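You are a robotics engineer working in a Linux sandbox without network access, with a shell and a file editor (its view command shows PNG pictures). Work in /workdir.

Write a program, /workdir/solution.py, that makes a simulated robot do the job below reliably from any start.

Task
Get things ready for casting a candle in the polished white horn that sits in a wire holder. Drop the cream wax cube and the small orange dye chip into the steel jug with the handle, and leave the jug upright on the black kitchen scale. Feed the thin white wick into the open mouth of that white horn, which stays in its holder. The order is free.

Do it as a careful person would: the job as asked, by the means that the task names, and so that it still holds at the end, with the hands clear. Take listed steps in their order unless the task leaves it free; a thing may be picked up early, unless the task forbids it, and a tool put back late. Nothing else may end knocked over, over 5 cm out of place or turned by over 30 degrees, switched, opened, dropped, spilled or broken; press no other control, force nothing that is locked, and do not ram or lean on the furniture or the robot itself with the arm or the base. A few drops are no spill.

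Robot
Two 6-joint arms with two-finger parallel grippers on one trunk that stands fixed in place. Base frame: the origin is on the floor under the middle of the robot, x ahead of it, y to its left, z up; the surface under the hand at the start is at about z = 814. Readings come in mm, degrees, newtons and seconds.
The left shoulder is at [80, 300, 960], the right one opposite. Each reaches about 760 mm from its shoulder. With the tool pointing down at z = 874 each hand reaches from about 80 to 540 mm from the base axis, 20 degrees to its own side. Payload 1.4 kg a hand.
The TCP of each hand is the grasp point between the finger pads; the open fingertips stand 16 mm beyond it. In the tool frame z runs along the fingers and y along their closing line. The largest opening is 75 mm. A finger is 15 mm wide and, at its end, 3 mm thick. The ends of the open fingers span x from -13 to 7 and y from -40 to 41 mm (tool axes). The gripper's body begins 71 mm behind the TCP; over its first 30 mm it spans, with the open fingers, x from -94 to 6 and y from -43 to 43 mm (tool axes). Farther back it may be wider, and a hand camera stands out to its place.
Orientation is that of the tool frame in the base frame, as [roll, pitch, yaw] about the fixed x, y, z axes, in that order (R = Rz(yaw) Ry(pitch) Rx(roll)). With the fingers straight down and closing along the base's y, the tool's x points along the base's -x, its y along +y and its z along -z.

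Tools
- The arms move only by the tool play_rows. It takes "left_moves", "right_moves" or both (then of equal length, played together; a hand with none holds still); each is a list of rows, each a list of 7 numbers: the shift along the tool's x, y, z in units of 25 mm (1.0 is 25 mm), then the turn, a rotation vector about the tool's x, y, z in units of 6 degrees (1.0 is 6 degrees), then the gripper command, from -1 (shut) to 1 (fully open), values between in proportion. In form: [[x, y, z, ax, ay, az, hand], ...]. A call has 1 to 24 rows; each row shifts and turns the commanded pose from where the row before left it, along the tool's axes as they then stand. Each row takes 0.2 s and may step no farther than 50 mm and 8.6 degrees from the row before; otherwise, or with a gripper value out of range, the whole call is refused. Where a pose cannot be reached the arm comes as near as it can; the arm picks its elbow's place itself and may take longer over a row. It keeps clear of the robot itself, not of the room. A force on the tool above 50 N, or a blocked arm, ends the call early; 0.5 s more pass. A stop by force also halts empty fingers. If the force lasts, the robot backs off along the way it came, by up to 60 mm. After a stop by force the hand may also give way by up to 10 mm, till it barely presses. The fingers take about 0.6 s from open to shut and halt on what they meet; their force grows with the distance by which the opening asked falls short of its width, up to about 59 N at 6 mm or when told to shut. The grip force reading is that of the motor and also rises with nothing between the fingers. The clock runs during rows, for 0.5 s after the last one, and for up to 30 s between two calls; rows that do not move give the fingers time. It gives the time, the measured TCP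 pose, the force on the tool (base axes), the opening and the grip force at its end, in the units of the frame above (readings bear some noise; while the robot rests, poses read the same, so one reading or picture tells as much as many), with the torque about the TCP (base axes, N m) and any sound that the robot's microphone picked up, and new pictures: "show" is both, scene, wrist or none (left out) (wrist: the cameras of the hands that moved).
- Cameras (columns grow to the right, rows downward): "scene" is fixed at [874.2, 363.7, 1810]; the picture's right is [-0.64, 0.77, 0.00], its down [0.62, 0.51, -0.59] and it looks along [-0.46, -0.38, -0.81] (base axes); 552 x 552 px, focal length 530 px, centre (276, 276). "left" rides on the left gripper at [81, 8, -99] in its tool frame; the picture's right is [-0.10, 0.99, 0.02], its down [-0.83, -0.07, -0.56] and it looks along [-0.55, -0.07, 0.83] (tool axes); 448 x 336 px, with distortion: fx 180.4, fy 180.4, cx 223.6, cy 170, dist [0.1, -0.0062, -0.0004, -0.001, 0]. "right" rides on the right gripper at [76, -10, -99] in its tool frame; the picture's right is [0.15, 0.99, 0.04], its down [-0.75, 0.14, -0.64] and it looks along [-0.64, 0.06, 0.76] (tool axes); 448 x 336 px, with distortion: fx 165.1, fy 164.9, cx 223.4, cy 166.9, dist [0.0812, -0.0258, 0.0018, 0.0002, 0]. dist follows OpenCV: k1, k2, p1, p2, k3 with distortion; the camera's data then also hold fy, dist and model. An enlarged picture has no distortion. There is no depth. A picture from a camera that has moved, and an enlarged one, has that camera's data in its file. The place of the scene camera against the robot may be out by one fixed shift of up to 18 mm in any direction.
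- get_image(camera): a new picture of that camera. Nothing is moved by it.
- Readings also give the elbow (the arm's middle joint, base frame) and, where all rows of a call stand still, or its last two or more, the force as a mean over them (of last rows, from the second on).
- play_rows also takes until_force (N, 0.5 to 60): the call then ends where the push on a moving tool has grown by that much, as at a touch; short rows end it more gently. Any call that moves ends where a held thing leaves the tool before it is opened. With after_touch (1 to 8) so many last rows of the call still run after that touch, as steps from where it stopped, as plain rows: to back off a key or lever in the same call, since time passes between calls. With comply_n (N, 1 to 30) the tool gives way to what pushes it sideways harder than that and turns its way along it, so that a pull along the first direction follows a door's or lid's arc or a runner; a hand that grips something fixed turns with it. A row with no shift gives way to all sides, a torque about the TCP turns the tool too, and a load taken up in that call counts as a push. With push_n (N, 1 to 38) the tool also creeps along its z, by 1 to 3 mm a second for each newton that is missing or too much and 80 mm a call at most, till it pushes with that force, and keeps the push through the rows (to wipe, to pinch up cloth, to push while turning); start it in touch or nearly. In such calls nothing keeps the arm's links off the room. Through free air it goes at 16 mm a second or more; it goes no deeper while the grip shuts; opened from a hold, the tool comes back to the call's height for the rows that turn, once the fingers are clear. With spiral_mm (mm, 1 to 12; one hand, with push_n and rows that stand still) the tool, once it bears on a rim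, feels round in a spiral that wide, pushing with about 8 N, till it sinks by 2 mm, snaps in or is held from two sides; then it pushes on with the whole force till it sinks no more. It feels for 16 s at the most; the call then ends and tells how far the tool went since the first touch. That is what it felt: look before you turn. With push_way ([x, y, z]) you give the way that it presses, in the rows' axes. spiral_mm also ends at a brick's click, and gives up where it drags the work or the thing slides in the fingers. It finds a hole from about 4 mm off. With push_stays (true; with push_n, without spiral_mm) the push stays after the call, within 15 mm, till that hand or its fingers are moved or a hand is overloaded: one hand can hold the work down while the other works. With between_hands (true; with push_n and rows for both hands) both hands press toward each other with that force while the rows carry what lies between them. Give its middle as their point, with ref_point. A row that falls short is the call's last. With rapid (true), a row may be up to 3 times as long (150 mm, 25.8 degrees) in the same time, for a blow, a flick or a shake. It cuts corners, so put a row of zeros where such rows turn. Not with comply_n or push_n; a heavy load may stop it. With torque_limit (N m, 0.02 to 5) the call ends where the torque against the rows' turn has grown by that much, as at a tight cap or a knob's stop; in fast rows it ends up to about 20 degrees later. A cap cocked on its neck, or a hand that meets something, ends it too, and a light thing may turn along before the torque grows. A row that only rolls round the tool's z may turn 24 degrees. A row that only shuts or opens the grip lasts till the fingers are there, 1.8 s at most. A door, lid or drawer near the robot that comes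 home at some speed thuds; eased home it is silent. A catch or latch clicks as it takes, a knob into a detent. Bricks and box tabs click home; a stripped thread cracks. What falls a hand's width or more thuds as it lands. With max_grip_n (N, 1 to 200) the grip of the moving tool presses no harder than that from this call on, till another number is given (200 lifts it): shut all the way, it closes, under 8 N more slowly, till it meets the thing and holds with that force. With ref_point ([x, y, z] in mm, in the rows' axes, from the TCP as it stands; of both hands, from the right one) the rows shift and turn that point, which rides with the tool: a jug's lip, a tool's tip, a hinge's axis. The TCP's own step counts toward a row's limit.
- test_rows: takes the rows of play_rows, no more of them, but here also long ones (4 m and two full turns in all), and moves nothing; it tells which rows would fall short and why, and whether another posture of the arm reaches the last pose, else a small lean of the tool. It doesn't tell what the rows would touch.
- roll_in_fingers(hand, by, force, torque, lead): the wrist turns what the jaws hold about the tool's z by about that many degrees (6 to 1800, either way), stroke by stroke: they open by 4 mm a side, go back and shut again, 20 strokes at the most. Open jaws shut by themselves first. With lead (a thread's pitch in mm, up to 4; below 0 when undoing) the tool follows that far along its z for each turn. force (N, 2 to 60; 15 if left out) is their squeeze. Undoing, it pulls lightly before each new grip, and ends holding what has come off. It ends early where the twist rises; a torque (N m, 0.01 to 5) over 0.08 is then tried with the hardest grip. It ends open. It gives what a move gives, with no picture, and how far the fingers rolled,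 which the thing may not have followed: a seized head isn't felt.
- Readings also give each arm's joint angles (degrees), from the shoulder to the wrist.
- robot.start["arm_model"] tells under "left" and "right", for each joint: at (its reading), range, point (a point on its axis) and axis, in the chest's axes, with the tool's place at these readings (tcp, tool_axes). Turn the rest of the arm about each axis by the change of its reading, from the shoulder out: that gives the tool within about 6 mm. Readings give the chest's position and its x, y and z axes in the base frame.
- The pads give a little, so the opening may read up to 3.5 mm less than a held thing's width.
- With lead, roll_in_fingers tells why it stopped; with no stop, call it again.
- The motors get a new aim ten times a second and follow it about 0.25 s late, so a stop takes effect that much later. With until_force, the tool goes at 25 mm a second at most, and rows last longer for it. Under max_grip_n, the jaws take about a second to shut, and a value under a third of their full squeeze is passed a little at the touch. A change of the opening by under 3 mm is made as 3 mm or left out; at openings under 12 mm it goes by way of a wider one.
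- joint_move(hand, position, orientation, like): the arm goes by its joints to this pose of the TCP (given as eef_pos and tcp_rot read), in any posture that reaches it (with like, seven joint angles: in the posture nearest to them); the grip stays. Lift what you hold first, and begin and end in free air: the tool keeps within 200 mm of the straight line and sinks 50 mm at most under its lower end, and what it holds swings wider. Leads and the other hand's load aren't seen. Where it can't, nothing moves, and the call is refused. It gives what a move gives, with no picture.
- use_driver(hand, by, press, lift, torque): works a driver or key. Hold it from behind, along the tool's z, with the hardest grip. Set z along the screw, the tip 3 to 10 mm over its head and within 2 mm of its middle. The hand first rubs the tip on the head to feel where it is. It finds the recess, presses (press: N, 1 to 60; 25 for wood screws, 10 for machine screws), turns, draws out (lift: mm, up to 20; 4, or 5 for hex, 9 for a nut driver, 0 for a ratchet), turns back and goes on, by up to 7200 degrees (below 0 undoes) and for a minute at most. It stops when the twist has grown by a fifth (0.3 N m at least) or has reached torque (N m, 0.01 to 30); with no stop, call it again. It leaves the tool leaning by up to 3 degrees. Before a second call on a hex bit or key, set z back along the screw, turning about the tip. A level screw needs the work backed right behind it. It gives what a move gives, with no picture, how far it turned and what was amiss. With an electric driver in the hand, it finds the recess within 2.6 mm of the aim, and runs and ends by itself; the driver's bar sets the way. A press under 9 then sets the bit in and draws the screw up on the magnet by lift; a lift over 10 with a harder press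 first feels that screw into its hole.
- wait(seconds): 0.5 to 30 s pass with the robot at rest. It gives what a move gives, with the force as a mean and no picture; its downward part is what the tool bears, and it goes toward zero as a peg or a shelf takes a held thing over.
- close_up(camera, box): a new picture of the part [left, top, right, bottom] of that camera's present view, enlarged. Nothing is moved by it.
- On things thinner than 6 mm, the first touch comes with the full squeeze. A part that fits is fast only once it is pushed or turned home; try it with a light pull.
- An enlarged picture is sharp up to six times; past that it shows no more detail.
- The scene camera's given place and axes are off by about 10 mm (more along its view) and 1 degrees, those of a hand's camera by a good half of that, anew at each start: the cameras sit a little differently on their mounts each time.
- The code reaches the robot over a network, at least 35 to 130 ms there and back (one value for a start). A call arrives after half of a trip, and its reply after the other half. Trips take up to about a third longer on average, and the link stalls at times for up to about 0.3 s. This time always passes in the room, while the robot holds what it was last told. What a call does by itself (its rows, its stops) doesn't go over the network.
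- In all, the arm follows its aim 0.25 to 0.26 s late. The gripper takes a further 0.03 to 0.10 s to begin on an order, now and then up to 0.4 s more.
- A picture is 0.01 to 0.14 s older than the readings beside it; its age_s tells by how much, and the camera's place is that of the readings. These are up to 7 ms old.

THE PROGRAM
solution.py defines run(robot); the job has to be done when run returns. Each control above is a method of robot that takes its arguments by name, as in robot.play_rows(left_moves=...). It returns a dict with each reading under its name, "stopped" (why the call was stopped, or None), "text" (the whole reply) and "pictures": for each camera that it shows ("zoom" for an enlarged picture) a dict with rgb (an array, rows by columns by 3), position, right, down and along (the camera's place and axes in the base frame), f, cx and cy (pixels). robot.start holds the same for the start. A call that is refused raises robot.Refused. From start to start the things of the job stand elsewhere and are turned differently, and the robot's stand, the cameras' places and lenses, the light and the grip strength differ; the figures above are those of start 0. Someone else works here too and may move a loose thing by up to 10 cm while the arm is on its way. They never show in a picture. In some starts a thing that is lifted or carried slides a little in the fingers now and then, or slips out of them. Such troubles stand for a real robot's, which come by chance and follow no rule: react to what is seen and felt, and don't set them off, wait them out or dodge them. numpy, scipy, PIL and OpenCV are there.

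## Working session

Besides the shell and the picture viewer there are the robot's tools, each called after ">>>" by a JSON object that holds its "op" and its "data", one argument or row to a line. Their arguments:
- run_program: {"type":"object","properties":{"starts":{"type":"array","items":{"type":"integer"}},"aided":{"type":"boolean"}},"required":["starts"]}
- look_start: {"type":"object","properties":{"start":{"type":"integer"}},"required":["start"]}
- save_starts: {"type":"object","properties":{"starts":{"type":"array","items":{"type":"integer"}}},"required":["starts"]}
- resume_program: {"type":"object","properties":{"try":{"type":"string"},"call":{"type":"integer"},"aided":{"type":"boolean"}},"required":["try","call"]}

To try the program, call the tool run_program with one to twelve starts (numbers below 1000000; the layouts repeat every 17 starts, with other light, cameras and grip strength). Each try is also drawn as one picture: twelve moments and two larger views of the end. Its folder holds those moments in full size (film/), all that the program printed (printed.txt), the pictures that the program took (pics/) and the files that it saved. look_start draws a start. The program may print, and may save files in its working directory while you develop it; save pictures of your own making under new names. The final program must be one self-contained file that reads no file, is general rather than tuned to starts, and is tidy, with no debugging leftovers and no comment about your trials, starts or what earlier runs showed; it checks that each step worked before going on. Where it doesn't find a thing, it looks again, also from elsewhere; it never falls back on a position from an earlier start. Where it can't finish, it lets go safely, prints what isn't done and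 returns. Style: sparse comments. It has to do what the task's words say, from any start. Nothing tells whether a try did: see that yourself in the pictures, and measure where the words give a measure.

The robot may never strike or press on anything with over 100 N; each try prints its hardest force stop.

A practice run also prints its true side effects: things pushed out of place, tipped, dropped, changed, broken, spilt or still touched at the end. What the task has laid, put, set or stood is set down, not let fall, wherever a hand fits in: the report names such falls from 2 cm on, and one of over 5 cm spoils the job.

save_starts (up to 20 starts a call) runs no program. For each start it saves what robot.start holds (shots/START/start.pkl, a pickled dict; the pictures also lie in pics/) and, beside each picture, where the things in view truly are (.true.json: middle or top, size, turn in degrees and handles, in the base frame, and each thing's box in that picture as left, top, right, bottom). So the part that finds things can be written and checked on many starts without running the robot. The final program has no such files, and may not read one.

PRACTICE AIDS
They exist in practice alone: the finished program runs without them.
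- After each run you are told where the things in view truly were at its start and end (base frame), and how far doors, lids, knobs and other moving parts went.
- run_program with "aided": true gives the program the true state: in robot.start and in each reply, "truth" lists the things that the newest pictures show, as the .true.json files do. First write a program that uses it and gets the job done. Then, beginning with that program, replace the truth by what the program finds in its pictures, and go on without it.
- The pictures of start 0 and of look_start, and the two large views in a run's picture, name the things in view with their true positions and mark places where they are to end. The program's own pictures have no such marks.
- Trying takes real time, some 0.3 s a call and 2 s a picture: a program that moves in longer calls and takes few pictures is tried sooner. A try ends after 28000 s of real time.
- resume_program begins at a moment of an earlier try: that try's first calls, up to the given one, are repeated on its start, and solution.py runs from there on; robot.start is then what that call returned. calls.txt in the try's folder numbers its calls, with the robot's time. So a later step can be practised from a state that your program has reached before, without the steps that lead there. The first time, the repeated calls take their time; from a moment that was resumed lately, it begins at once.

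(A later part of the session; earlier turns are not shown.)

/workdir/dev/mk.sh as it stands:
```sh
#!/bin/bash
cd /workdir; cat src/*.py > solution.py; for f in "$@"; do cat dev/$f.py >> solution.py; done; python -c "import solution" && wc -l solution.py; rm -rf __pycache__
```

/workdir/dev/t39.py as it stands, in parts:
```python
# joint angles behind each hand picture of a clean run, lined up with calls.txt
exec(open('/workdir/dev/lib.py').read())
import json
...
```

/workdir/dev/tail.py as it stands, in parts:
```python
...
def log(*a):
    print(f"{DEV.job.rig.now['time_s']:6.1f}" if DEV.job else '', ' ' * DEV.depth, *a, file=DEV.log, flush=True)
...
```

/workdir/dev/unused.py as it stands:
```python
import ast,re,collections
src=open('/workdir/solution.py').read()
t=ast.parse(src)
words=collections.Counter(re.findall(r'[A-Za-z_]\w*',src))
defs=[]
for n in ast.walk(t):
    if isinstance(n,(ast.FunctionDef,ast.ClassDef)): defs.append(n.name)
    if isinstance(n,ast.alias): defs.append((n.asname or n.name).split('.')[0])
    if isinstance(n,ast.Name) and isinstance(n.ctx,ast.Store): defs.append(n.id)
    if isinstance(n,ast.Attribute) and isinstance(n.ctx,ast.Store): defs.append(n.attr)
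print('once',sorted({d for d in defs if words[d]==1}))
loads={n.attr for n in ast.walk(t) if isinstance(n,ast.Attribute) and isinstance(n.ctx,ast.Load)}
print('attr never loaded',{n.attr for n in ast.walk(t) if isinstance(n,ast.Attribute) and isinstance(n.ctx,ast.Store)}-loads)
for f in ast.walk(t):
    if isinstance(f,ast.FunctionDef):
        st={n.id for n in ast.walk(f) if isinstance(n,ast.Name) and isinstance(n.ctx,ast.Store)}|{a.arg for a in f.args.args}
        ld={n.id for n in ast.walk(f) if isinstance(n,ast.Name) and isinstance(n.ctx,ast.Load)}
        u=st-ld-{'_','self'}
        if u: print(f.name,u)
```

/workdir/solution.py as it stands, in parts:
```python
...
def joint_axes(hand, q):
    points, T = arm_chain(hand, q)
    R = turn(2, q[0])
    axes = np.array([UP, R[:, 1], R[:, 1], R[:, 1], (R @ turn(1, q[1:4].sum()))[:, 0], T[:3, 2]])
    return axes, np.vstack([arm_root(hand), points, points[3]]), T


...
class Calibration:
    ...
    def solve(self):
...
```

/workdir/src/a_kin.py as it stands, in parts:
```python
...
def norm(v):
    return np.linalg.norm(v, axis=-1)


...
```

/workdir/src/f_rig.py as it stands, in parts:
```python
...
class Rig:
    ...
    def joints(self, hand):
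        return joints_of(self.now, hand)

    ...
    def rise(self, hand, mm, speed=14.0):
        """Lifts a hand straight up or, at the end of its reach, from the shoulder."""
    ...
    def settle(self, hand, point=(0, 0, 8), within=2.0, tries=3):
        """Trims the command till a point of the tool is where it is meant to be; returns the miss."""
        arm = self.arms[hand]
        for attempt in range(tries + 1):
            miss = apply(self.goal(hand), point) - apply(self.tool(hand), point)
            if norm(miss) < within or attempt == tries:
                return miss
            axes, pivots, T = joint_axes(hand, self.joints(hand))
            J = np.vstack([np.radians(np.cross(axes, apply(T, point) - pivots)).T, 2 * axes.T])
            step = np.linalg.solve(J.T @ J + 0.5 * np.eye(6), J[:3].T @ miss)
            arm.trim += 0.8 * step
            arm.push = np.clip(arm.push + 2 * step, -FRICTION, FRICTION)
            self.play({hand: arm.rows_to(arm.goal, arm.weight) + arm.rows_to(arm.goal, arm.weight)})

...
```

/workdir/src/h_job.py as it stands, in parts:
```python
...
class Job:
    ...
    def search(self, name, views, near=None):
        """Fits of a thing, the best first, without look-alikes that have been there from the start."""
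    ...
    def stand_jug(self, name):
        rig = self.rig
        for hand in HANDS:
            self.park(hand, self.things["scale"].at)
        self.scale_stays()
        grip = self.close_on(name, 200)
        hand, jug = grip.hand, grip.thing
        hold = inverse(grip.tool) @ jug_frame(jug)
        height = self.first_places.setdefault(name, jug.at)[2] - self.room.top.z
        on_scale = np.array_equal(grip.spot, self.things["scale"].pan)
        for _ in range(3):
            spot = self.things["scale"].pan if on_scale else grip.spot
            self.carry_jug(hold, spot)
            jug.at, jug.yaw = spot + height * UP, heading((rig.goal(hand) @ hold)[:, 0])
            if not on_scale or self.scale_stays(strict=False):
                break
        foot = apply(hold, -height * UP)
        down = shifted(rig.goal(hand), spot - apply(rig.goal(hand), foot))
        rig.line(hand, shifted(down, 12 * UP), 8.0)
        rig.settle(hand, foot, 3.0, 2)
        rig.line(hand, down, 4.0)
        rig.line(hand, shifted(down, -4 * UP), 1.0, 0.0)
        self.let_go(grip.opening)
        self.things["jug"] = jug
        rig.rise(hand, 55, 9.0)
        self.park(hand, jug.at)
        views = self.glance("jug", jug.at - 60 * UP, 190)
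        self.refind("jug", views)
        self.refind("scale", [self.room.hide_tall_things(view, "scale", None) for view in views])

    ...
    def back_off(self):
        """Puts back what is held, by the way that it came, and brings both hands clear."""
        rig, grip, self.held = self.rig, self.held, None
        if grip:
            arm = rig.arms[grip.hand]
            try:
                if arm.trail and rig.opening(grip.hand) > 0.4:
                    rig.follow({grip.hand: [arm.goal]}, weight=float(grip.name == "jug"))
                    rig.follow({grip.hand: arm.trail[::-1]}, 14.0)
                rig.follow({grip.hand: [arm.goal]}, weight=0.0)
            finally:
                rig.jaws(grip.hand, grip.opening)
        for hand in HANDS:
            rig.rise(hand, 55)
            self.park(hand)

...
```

>>> {"op": "run_program", "data": {
  "starts": [9114,96996,441012,1000,1001,1002]
}}

```text
start 9114: the program ran to its end; ended at 225 s after 184 calls; force stops 0; side effects: none; picture: runs/029_start9114/film.png
truly, at the start (base frame, mm): wax cube middle [480.0, 32.0, 806.0], turned 11.0 degrees; big wax jug middle [406.0, 165.0, 855.0], turned -52.0 degrees; dye chip middle [380.0, 43.0, 798.0], turned -122.0 degrees; kitchen scale pan top [435.0, -207.0, 810.0], turned -108.0 degrees; tabbed wick middle [541.0, -120.0, 844.0], turned -104.0 degrees; polished horn middle [710.0, -55.0, 929.0], turned -18.0 degrees; kitchen scale tare button middle [327.0, -226.0, 811.0], slid to -0.0 (shut 0.0, open 2.0); kitchen scale middle [419.0, -202.0, 802.0], turned -108.0 degrees; linseed oil bottle middle [416.0, -438.0, 863.0], turned -5.0 degrees; oil bottle cap middle [416.0, -438.0, 927.0], turned -5.0 degrees; funnel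 middle [446.0, 420.0, 852.0], turned -159.0 degrees; slotted wick bar middle [535.0, -369.0, 796.0], turned -78.0 degrees; slotted wick bar middle [554.0, -193.0, 796.0], turned -94.0 degrees; dye tray middle [566.0, 218.0, 797.0], turned -144.0 degrees; lighter button middle [601.0, -236.0, 816.0], slid to -0.0 (shut 0.0, open 6.0); lighter safety slide middle [604.0, -210.0, 815.0], slid to -0.0 (shut 0.0, open 6.0)
truly, at the end (base frame, mm): wax cube middle [459.0, -201.0, 827.0], turned 30.0 degrees; big wax jug middle [455.0, -212.0, 872.0], turned -14.0 degrees; dye chip middle [438.0, -210.0, 820.0], turned -59.0 degrees; kitchen scale pan top [435.0, -207.0, 810.0], turned -108.0 degrees; tabbed wick middle [622.0, -28.0, 974.0], turned -92.0 degrees; polished horn middle [710.0, -55.0, 929.0], turned -18.0 degrees; oil bottle cap middle [416.0, -438.0, 927.0], turned -5.0 degrees; linseed oil bottle middle [416.0, -438.0, 863.0], turned -5.0 degrees; funnel middle [446.0, 420.0, 852.0], turned -159.0 degrees; kitchen scale tare button middle [327.0, -226.0, 811.0], slid to -0.0 (shut 0.0, open 2.0); kitchen scale middle [419.0, -202.0, 802.0], turned -108.0 degrees; cow horn middle [263.0, -590.0, 811.0], turned -110.0 degrees; slotted wick bar middle [535.0, -369.0, 796.0], turned -78.0 degrees; lighter button middle [601.0, -236.0, 816.0], slid to -0.0 (shut 0.0, open 6.0); slotted wick bar middle [554.0, -193.0, 796.0], turned -94.0 degrees; dye tray middle [566.0, 218.0, 797.0], turned -144.0 degrees
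truly, parts that move: kitchen scale tare button slides from 0 (shut) to 2 (open) mm: -0 at the start, -0 to -0 on the way, -0 at the end; lighter button slides from 0 (shut) to 6 (open) mm: -0 at the start, -0 to -0 on the way, -0 at the end; lighter safety slide slides from 0 (shut) to 6 (open) mm: -0 at the start, -0 to -0 on the way, -0 at the end
Done.

start 96996: the program ran to its end; ended at 199 s after 157 calls; force stops 0; side effects: none; picture: runs/029_start96996/film.png
truly, at the start (base frame, mm): wax cube middle [471.0, 41.0, 819.0], turned 21.0 degrees; big wax jug middle [372.0, 222.0, 869.0], turned 124.0 degrees; dye chip middle [420.0, 132.0, 811.0], turned 52.0 degrees; kitchen scale pan top [445.0, -138.0, 823.0], turned -86.0 degrees; tabbed wick middle [558.0, -23.0, 858.0], turned -81.0 degrees; polished horn middle [704.0, 78.0, 944.0], turned -8.0 degrees; dye tray middle [479.0, 305.0, 810.0], turned -99.0 degrees; kitchen scale tare button middle [350.0, -197.0, 824.0], slid to -0.0 (shut 0.0, open 2.0); kitchen scale middle [428.0, -139.0, 815.0], turned -86.0 degrees; slotted wick bar middle [555.0, -268.0, 809.0], turned -98.0 degrees; wax tray middle [688.0, 275.0, 815.0], turned -75.0 degrees; cow horn middle [346.0, -562.0, 824.0], turned -99.0 degrees; lighter button middle [605.0, -173.0, 829.0], slid to -0.0 (shut 0.0, open 6.0); lighter safety slide middle [603.0, -146.0, 828.0], slid to -0.0 (shut 0.0, open 6.0); slotted wick bar middle [560.0, -107.0, 809.0], turned -83.0 degrees; long lighter middle [606.0, -187.0, 816.0], turned -86.0 degrees
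truly, at the end (base frame, mm): wax cube middle [448.0, -149.0, 840.0], turned -65.0 degrees; big wax jug middle [438.0, -117.0, 886.0], turned 115.0 degrees; kitchen scale pan top [445.0, -138.0, 823.0], turned -86.0 degrees; tabbed wick middle [611.0, 95.0, 990.0], turned -71.0 degrees; polished horn middle [704.0, 79.0, 944.0], turned -8.0 degrees; kitchen scale tare button middle [350.0, -197.0, 824.0], slid to -0.0 (shut 0.0, open 2.0); dye tray middle [479.0, 305.0, 810.0], turned -99.0 degrees; cow horn middle [346.0, -562.0, 824.0], turned -99.0 degrees; kitchen scale middle [428.0, -139.0, 815.0], turned -86.0 degrees; slotted wick bar middle [555.0, -268.0, 809.0], turned -98.0 degrees; stirring stick middle [521.0, 572.0, 809.0], turned -72.0 degrees; lighter button middle [605.0, -173.0, 829.0], slid to -0.0 (shut 0.0, open 6.0); lighter safety slide middle [603.0, -146.0, 828.0], slid to -0.0 (shut 0.0, open 6.0); long lighter middle [606.0, -187.0, 816.0], turned -86.0 degrees; slotted wick bar middle [560.0, -107.0, 809.0], turned -83.0 degrees; wax tray middle [688.0, 275.0, 815.0], turned -75.0 degrees
truly, parts that move: kitchen scale tare button slides from 0 (shut) to 2 (open) mm: -0 at the start, -0 to -0 on the way, -0 at the end; lighter button slides from 0 (shut) to 6 (open) mm: -0 at the start, -0 to -0 on the way, -0 at the end; lighter safety slide slides from 0 (shut) to 6 (open) mm: -0 at the start, -0 to -0 on the way, -0 at the end
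Done.

start 441012: the program ran to its end; ended at 194 s after 150 calls; force stops 0; side effects: none; picture: runs/029_start441012/film.png
truly, at the start (base frame, mm): wax cube middle [341.0, 73.0, 805.0], turned -149.0 degrees; big wax jug middle [435.0, 187.0, 855.0], turned 131.0 degrees; dye chip middle [417.0, -47.0, 798.0], turned -7.0 degrees; kitchen scale pan top [433.0, -200.0, 810.0], turned -110.0 degrees; tabbed wick middle [545.0, -83.0, 844.0], turned -91.0 degrees; polished horn middle [736.0, -64.0, 930.0], turned 8.0 degrees; kitchen scale tare button middle [323.0, -215.0, 811.0], slid to -0.0 (shut 0.0, open 2.0); kitchen scale middle [417.0, -194.0, 802.0], turned -110.0 degrees; slotted wick bar middle [533.0, -301.0, 795.0], turned -98.0 degrees; lighter button middle [578.0, -256.0, 816.0], slid to -0.0 (shut 0.0, open 6.0); dye tray middle [570.0, 229.0, 797.0], turned -98.0 degrees; slotted wick bar middle [546.0, -184.0, 795.0], turned -93.0 degrees; lighter safety slide middle [581.0, -230.0, 814.0], slid to -0.0 (shut 0.0, open 6.0); long lighter middle [576.0, -271.0, 802.0], turned -96.0 degrees; candle snuffer middle [631.0, -267.0, 810.0], turned -93.0 degrees; cow horn middle [255.0, -589.0, 811.0], turned -110.0 degrees
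truly, at the end (base frame, mm): wax cube middle [438.0, -203.0, 827.0], turned -124.0 degrees; big wax jug middle [425.0, -182.0, 872.0], turned 114.0 degrees; dye chip middle [425.0, -206.0, 844.0], turned -18.0 degrees; kitchen scale pan top [433.0, -200.0, 810.0], turned -110.0 degrees; tabbed wick middle [645.0, -80.0, 975.0], turned -103.0 degrees; polished horn middle [736.0, -64.0, 930.0], turned 9.0 degrees; kitchen scale tare button middle [323.0, -215.0, 811.0], slid to -0.0 (shut 0.0, open 2.0); kitchen scale middle [417.0, -194.0, 802.0], turned -110.0 degrees; cow horn middle [255.0, -589.0, 811.0], turned -110.0 degrees; slotted wick bar middle [533.0, -301.0, 795.0], turned -98.0 degrees; lighter button middle [578.0, -256.0, 816.0], slid to -0.0 (shut 0.0, open 6.0); lighter safety slide middle [581.0, -230.0, 814.0], slid to -0.0 (shut 0.0, open 6.0); dye tray middle [570.0, 229.0, 797.0], turned -98.0 degrees; long lighter middle [576.0, -271.0, 802.0], turned -96.0 degrees; slotted wick bar middle [546.0, -184.0, 795.0], turned -93.0 degrees; candle snuffer middle [631.0, -267.0, 810.0], turned -93.0 degrees
truly, parts that move: kitchen scale tare button slides from 0 (shut) to 2 (open) mm: -0 at the start, -0 to -0 on the way, -0 at the end; lighter button slides from 0 (shut) to 6 (open) mm: -0 at the start, -0 to -0 on the way, -0 at the end; lighter safety slide slides from 0 (shut) to 6 (open) mm: -0 at the start, -0 to -0 on the way, -0 at the end
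Done.

start 1000: the program ran to its end; ended at 180 s after 151 calls; force stops 0; side effects: none; picture: runs/029_start1000/film.png
truly, at the start (base frame, mm): wax cube middle [445.0, 102.0, 804.0], turned 70.0 degrees; big wax jug middle [385.0, 268.0, 853.0], turned 119.0 degrees; dye chip middle [484.0, 11.0, 797.0], turned 163.0 degrees; kitchen scale pan top [457.0, -126.0, 809.0], turned -102.0 degrees; tabbed wick middle [586.0, 29.0, 842.0], turned -86.0 degrees; polished horn middle [750.0, 127.0, 925.0], turned 0.0 degrees; dye tray middle [525.0, 281.0, 796.0], turned -67.0 degrees; kitchen scale tare button middle [353.0, -156.0, 809.0], slid to -0.0 (shut 0.0, open 2.0); cow horn middle [387.0, -498.0, 809.0], turned -100.0 degrees; funnel middle [536.0, -414.0, 850.0], turned -130.0 degrees; linseed oil bottle middle [455.0, 484.0, 860.0], turned -73.0 degrees; kitchen scale middle [441.0, -122.0, 800.0], turned -102.0 degrees; wax tray middle [673.0, 341.0, 800.0], turned -94.0 degrees; slotted wick bar middle [612.0, -210.0, 794.0], turned -85.0 degrees; lighter button middle [639.0, -121.0, 814.0], slid to -0.0 (shut 0.0, open 6.0); slotted wick bar middle [590.0, -71.0, 794.0], turned -94.0 degrees
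truly, at the end (base frame, mm): wax cube middle [479.0, -136.0, 825.0], turned 52.0 degrees; big wax jug middle [448.0, -107.0, 869.0], turned 119.0 degrees; dye chip middle [449.0, -108.0, 818.0], turned -103.0 degrees; kitchen scale pan top [457.0, -126.0, 809.0], turned -102.0 degrees; tabbed wick middle [659.0, 125.0, 970.0], turned -81.0 degrees; polished horn middle [750.0, 127.0, 925.0], turned 0.0 degrees; oil bottle cap middle [455.0, 484.0, 924.0], turned -73.0 degrees; linseed oil bottle middle [455.0, 484.0, 860.0], turned -73.0 degrees; cow horn middle [387.0, -498.0, 809.0], turned -100.0 degrees; funnel middle [536.0, -414.0, 850.0], turned -130.0 degrees; kitchen scale tare button middle [353.0, -156.0, 810.0], slid to -0.0 (shut 0.0, open 2.0); dye tray middle [525.0, 281.0, 796.0], turned -67.0 degrees; kitchen scale middle [441.0, -122.0, 800.0], turned -102.0 degrees; slotted wick bar middle [612.0, -210.0, 794.0], turned -85.0 degrees; wax tray middle [673.0, 341.0, 800.0], turned -94.0 degrees; stirring stick middle [498.0, 648.0, 794.0], turned -43.0 degrees
truly, parts that move: kitchen scale tare button slides from 0 (shut) to 2 (open) mm: -0 at the start, -0 to -0 on the way, -0 at the end; lighter button slides from 0 (shut) to 6 (open) mm: -0 at the start, -0 to -0 on the way, -0 at the end; lighter safety slide slides from 0 (shut) to 6 (open) mm: -0 at the start, -0 to -0 on the way, -0 at the end
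Done.

start 1001: the program ran to its end; ended at 201 s after 156 calls; force stops 0; side effects: none; picture: runs/029_start1001/film.png
truly, at the start (base frame, mm): wax cube middle [341.0, 73.0, 805.0], turned -149.0 degrees; big wax jug middle [435.0, 187.0, 855.0], turned 131.0 degrees; dye chip middle [417.0, -47.0, 798.0], turned -7.0 degrees; kitchen scale pan top [433.0, -200.0, 810.0], turned -110.0 degrees; tabbed wick middle [545.0, -83.0, 844.0], turned -91.0 degrees; polished horn middle [736.0, -64.0, 930.0], turned 8.0 degrees; kitchen scale tare button middle [323.0, -215.0, 811.0], slid to -0.0 (shut 0.0, open 2.0); kitchen scale middle [417.0, -194.0, 802.0], turned -110.0 degrees; slotted wick bar middle [533.0, -301.0, 795.0], turned -98.0 degrees; lighter button middle [578.0, -256.0, 816.0], slid to -0.0 (shut 0.0, open 6.0); dye tray middle [570.0, 229.0, 797.0], turned -98.0 degrees; lighter safety slide middle [581.0, -230.0, 814.0], slid to -0.0 (shut 0.0, open 6.0); slotted wick bar middle [546.0, -184.0, 795.0], turned -93.0 degrees; long lighter middle [576.0, -271.0, 802.0], turned -96.0 degrees; candle snuffer middle [631.0, -267.0, 810.0], turned -93.0 degrees; cow horn middle [255.0, -589.0, 811.0], turned -110.0 degrees
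truly, at the end (base frame, mm): wax cube middle [451.0, -207.0, 827.0], turned -138.0 degrees; big wax jug middle [430.0, -172.0, 872.0], turned 103.0 degrees; dye chip middle [437.0, -191.0, 819.0], turned -48.0 degrees; kitchen scale pan top [433.0, -200.0, 810.0], turned -110.0 degrees; tabbed wick middle [644.0, -75.0, 975.0], turned -89.0 degrees; polished horn middle [736.0, -64.0, 930.0], turned 8.0 degrees; kitchen scale tare button middle [323.0, -215.0, 811.0], slid to -0.0 (shut 0.0, open 2.0); kitchen scale middle [417.0, -194.0, 802.0], turned -110.0 degrees; cow horn middle [255.0, -589.0, 811.0], turned -110.0 degrees; slotted wick bar middle [533.0, -301.0, 795.0], turned -98.0 degrees; lighter button middle [578.0, -256.0, 816.0], slid to -0.0 (shut 0.0, open 6.0); lighter safety slide middle [581.0, -230.0, 814.0], slid to -0.0 (shut 0.0, open 6.0); dye tray middle [570.0, 229.0, 797.0], turned -98.0 degrees; long lighter middle [576.0, -271.0, 802.0], turned -96.0 degrees; slotted wick bar middle [546.0, -184.0, 795.0], turned -93.0 degrees; candle snuffer middle [631.0, -267.0, 810.0], turned -93.0 degrees
truly, parts that move: kitchen scale tare button slides from 0 (shut) to 2 (open) mm: -0 at the start, -0 to -0 on the way, -0 at the end; lighter button slides from 0 (shut) to 6 (open) mm: -0 at the start, -0 to -0 on the way, -0 at the end; lighter safety slide slides from 0 (shut) to 6 (open) mm: -0 at the start, -0 to -0 on the way, -0 at the end
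Done.

start 1002: the program ran to its end; ended at 245 s after 189 calls; force stops 0; side effects: none; picture: runs/029_start1002/film.png
truly, at the start (base frame, mm): wax cube middle [324.0, -81.0, 812.0], turned -51.0 degrees; big wax jug middle [392.0, 227.0, 861.0], turned -90.0 degrees; dye chip middle [431.0, -62.0, 804.0], turned -126.0 degrees; kitchen scale pan top [417.0, -214.0, 817.0], turned -82.0 degrees; tabbed wick middle [556.0, -86.0, 850.0], turned -78.0 degrees; polished horn middle [707.0, -45.0, 935.0], turned -13.0 degrees; kitchen scale tare button middle [328.0, -278.0, 818.0], slid to -0.0 (shut 0.0, open 2.0); kitchen scale middle [400.0, -216.0, 808.0], turned -82.0 degrees; slotted wick bar middle [543.0, -301.0, 802.0], turned -97.0 degrees; dye tray middle [546.0, 149.0, 803.0], turned -114.0 degrees; lighter button middle [592.0, -240.0, 822.0], slid to -0.0 (shut 0.0, open 6.0); slotted wick bar middle [560.0, -179.0, 802.0], turned -99.0 degrees; lighter safety slide middle [596.0, -215.0, 821.0], slid to -0.0 (shut 0.0, open 6.0); long lighter middle [589.0, -255.0, 809.0], turned -100.0 degrees; linseed oil bottle middle [613.0, 100.0, 869.0], turned 39.0 degrees; oil bottle cap middle [613.0, 100.0, 934.0], turned 39.0 degrees
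truly, at the end (base frame, mm): wax cube middle [413.0, -227.0, 833.0], turned -61.0 degrees; big wax jug middle [399.0, -223.0, 878.0], turned -156.0 degrees; dye chip middle [412.0, -213.0, 850.0], turned -164.0 degrees; kitchen scale pan top [417.0, -214.0, 817.0], turned -82.0 degrees; tabbed wick middle [618.0, -24.0, 980.0], turned -66.0 degrees; polished horn middle [707.0, -45.0, 935.0], turned -13.0 degrees; kitchen scale tare button middle [328.0, -278.0, 818.0], slid to -0.0 (shut 0.0, open 2.0); kitchen scale middle [400.0, -216.0, 808.0], turned -82.0 degrees; cow horn middle [276.0, -593.0, 817.0], turned -108.0 degrees; slotted wick bar middle [543.0, -301.0, 802.0], turned -97.0 degrees; lighter button middle [592.0, -240.0, 822.0], slid to -0.0 (shut 0.0, open 6.0); oil bottle cap middle [613.0, 100.0, 934.0], turned 39.0 degrees; lighter safety slide middle [596.0, -215.0, 821.0], slid to -0.0 (shut 0.0, open 6.0); slotted wick bar middle [560.0, -179.0, 802.0], turned -99.0 degrees; long lighter middle [589.0, -255.0, 809.0], turned -100.0 degrees; dye tray middle [546.0, 149.0, 803.0], turned -114.0 degrees
truly, parts that move: kitchen scale tare button slides from 0 (shut) to 2 (open) mm: -0 at the start, -0 to -0 on the way, -0 at the end; lighter button slides from 0 (shut) to 6 (open) mm: -0 at the start, -0 to -0 on the way, -0 at the end; lighter safety slide slides from 0 (shut) to 6 (open) mm: -0 at the start, -0 to -0 on the way, -0 at the end
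Done.
```

```bash
cd /workdir && for r in runs/029_*; do echo $r; grep -E "rise" $r/log.txt | head -2; done; cat > dev/t40.py <<'E'
import sys,re,glob,numpy as np
seqs=[]
for f in sorted(glob.glob('/workdir/runs/'+sys.argv[1]+'/log.txt')):
    cur=None
    for l in open(f):
        if ' first ' in l: cur=[l]; seqs.append((f,cur))
        elif ' step ' in l: cur.append(l)
m=lambda l: np.linalg.norm([float(x) for x in re.search(r'\[(.*?)\]',l).group(1).split()])
print(len(seqs), np.bincount([len(s) for f,s in seqs]))
for f,s in seqs:
    v=[m(l) for l in s]
    if len(v)>2 or (len(v)>1 and v[-1]>3.5):
        print(f.split('/')[3],np.round(v,1))
        if len(sys.argv)>2: print(''.join(re.sub(' +',' ',l) for l in s))
E
python dev/t40.py '029_*' v
```

```text
runs/029_start1000
 163.5   rise  left [486.8 -96.3 925.4] [-43.9  50.3  50.2  43.6  -2.6   6.1]
 165.9   risen left [485.1 -96.3 974.2] [-43.9  55.   30.   59.4  -2.3   6.1]
runs/029_start1001
 184.3   rise  left [ 464.7 -169.6  930.2] [-50.6  53.8  44.8  37.   -2.1   4.9]
 186.7   risen left [ 465.2 -170.7  966.8] [-50.5  50.   45.5  36.3  -1.7   4.9]
runs/029_start1002
 184.7   rise  left [368.4 -84.8 917.3] [-50.9  36.6  71.1  46.2   0.4  -8.6]
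 187.1   risen left [369.9 -85.  967.3] [-50.9  37.6  57.9  58.5   0.3  -8.4]
runs/029_start441012
 177.6   rise  left [ 462.  -173.1  932.8] [-51.1  53.   46.   36.   -2.4   3.7]
 180.0   risen left [ 461.8 -174.9  966.8] [-51.1  49.6  46.5  35.4  -2.1   3.3]
runs/029_start9114
 170.0   rise  left [391.2 -66.4 910.7] [-45.1  40.7  66.7  51.8   4.2  -1.9]
 172.3   risen left [392.  -65.  960.2] [-45.1  41.8  53.3  64.5   3.6  -1.8]
runs/029_start96996
 142.7   rise  left [ 473.4 -110.1  940.7] [-47.1  49.8  46.6  45.5  -5.    5.5]
 145.1   risen left [ 472.3 -109.9  979. ] [-47.1  45.   48.1  44.5  -4.7   5.4]
118 [ 0 79 34  4  1]
029_start1000 [4.  3.1 2. ]
 155.7 first [-0.2 -2.7 3. ] dq [ -2. -58. 70. -97. 56. -31.] lead [-15. -59. 36. -36. -30. -29.] q [-44. 51. 46. 47. -1. 6.]
 156.7 step [ 0.6 -0.7 3. ] dq [ 22. -37. 18. -35. 75. -25.] lead [ -42. -32. -106. -6. -41. -53.]
 157.7 step [ 0.8 -0.4 1.8] dq [ 26. -45. 61. -69. 78. -22.] lead [ -55. -48. -147. 49. -46. -64.]

029_start1001 [2.1 2.1 2.3 1.9]
 123.2 first [-0.3 -1.1 -1.8] dq [-12. 29. -12. -18. 2. 22.] lead [ -9. 68. 73. -68. -30. -28.] q [-45. 54. 64. 50. -10. -43.]
 124.2 step [ 1.4 0.3 -1.5] dq [ 16. 25. -11. -24. 11. 31.] lead [-24. 88. 55. -83. -31. -37.]
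 125.2 step [-0.6 -1.2 -1.9] dq [-13. 18. 10. -35. 7. 12.] lead [ 14. 109. 18. -97. -27. -4.]
 126.2 step [ 0.5 0.1 -1.8] dq [ 5. 6. 32. -51. -0. 11.] lead [ -24. 129. 10. -112. -31. -38.]

029_start1002 [5.1 3.3 0.7]
 177.9 first [0. 2.3 4.6] dq [ 0. -98. 62. -6. -43. 27.] lead [ -4. -18. -8. -35. -30. -20.] q [-51. 37. 68. 49. 0. -8.]
 178.8 step [-1.1 -0.6 3. ] dq [-33. -63. 44. -33. -50. 16.] lead [ 52. -65. -70. 97. -12. 46.]
 179.8 step [-0.4 -0.6 -0.1] dq [ -24. -63. 117. -117. -42. 16.] lead [ 45. -76. -145. 125. -15. 45.]

029_start9114 [2.7 3.7 1.9]
 163.1 first [ 0.5 1. -2.5] dq [ -10. -61. 166. -149. -63. 17.] lead [ -4. -35. -16. -23. -27. -20.] q [-45. 41. 63. 55. 4. -2.]
 164.1 step [-1.7 -1.2 3.1] dq [-43. -65. 47. -28. -64. -15.] lead [ 52. 33. -12. -42. -13. 45.]
 165.1 step [-0. -1.4 1.3] dq [-31. -39. 44. -62. -64. -12.] lead [ 19. -34. -109. 64. -21. 18.]

029_start96996 [4.9 5.7]
 84.6 first [-0.2 2.3 4.3] dq [ 23. -51. -7. 59. 5. 8.] lead [-17. 53. 42. -42. -30. -30.] q [-34. 49. 60. 62. -15. -57.]
 85.6 step [ 3.3 -3.2 3.4] dq [ -5. -34. -14. -76. 13. -6.] lead [ 33. -103. 46. 78. -26. 24.]

029_start96996 [4.6 7.6 9.1]
 135.3 first [ 0.2 -1.8 4.2] dq [ 8. -84. 95. -108. 66. 7.] lead [-14. -64. 39. -34. -28. -28.] q [-47. 51. 42. 49. -4. 5.]
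 136.4 step [-1.4 1. -7.4] dq [ 13. -60. 259. -154. 58. -2.] lead [ -31. -65. -103. 10. -36. -42.]
 137.4 step [ 0.8 -0.7 9. ] dq [ 24. -59. -64. 29. 78. -4.] lead [-42. 2. 46. -49. -41. -49.]
```

```bash
cd /workdir && cat > /tmp/e.py <<'E'
import sys
sys.path.insert(0,'/workdir/dev'); from ed import *
ed('src/f_rig.py','''        arm = self.arms[hand]
        for attempt in range(tries + 1):''','''        arm, gain, last = self.arms[hand], 1.0, np.zeros(3)
        for attempt in range(tries + 1):''','''            axes, pivots, T = joint_axes(hand, self.joints(hand))
            J =''','''            gain, last = gain / 2 if miss @ last < 0 else gain, miss
            axes, pivots, T = joint_axes(hand, self.joints(hand))
            J =''','step = np.linalg.solve(J.T @ J + 0.5','step = gain * np.linalg.solve(J.T @ J + 0.5')
ed('src/h_job.py','rig.rise(hand, 55, 9.0)','rig.rise(hand, 62, 9.0)','rig.rise(hand, 55)','rig.rise(hand, 62)')
E
python /tmp/e.py && dev/mk.sh && awk 'length>120' solution.py && python dev/unused.py; tail -12 solution.py; python -c "print([n%17 for n in (663007,774001,2015,2016,2017,2018,2019,2020,2021,2022)])"
```

```text
1981 solution.py
once ['__call__']
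attr never loaded set()
                upset = True


def run(robot):
    job = Job(robot)
    try:
        job.work()
        job.back_off()
    except job.troubles as trouble:
        print(f"Stopped: {trouble}")
    left = ", ".join(STEPS[name] for name in job.undone())
    print(f"Not done, or not confirmed: {left}." if left else "Done.")
[7, 8, 9, 10, 11, 12, 13, 14, 15, 16]
```

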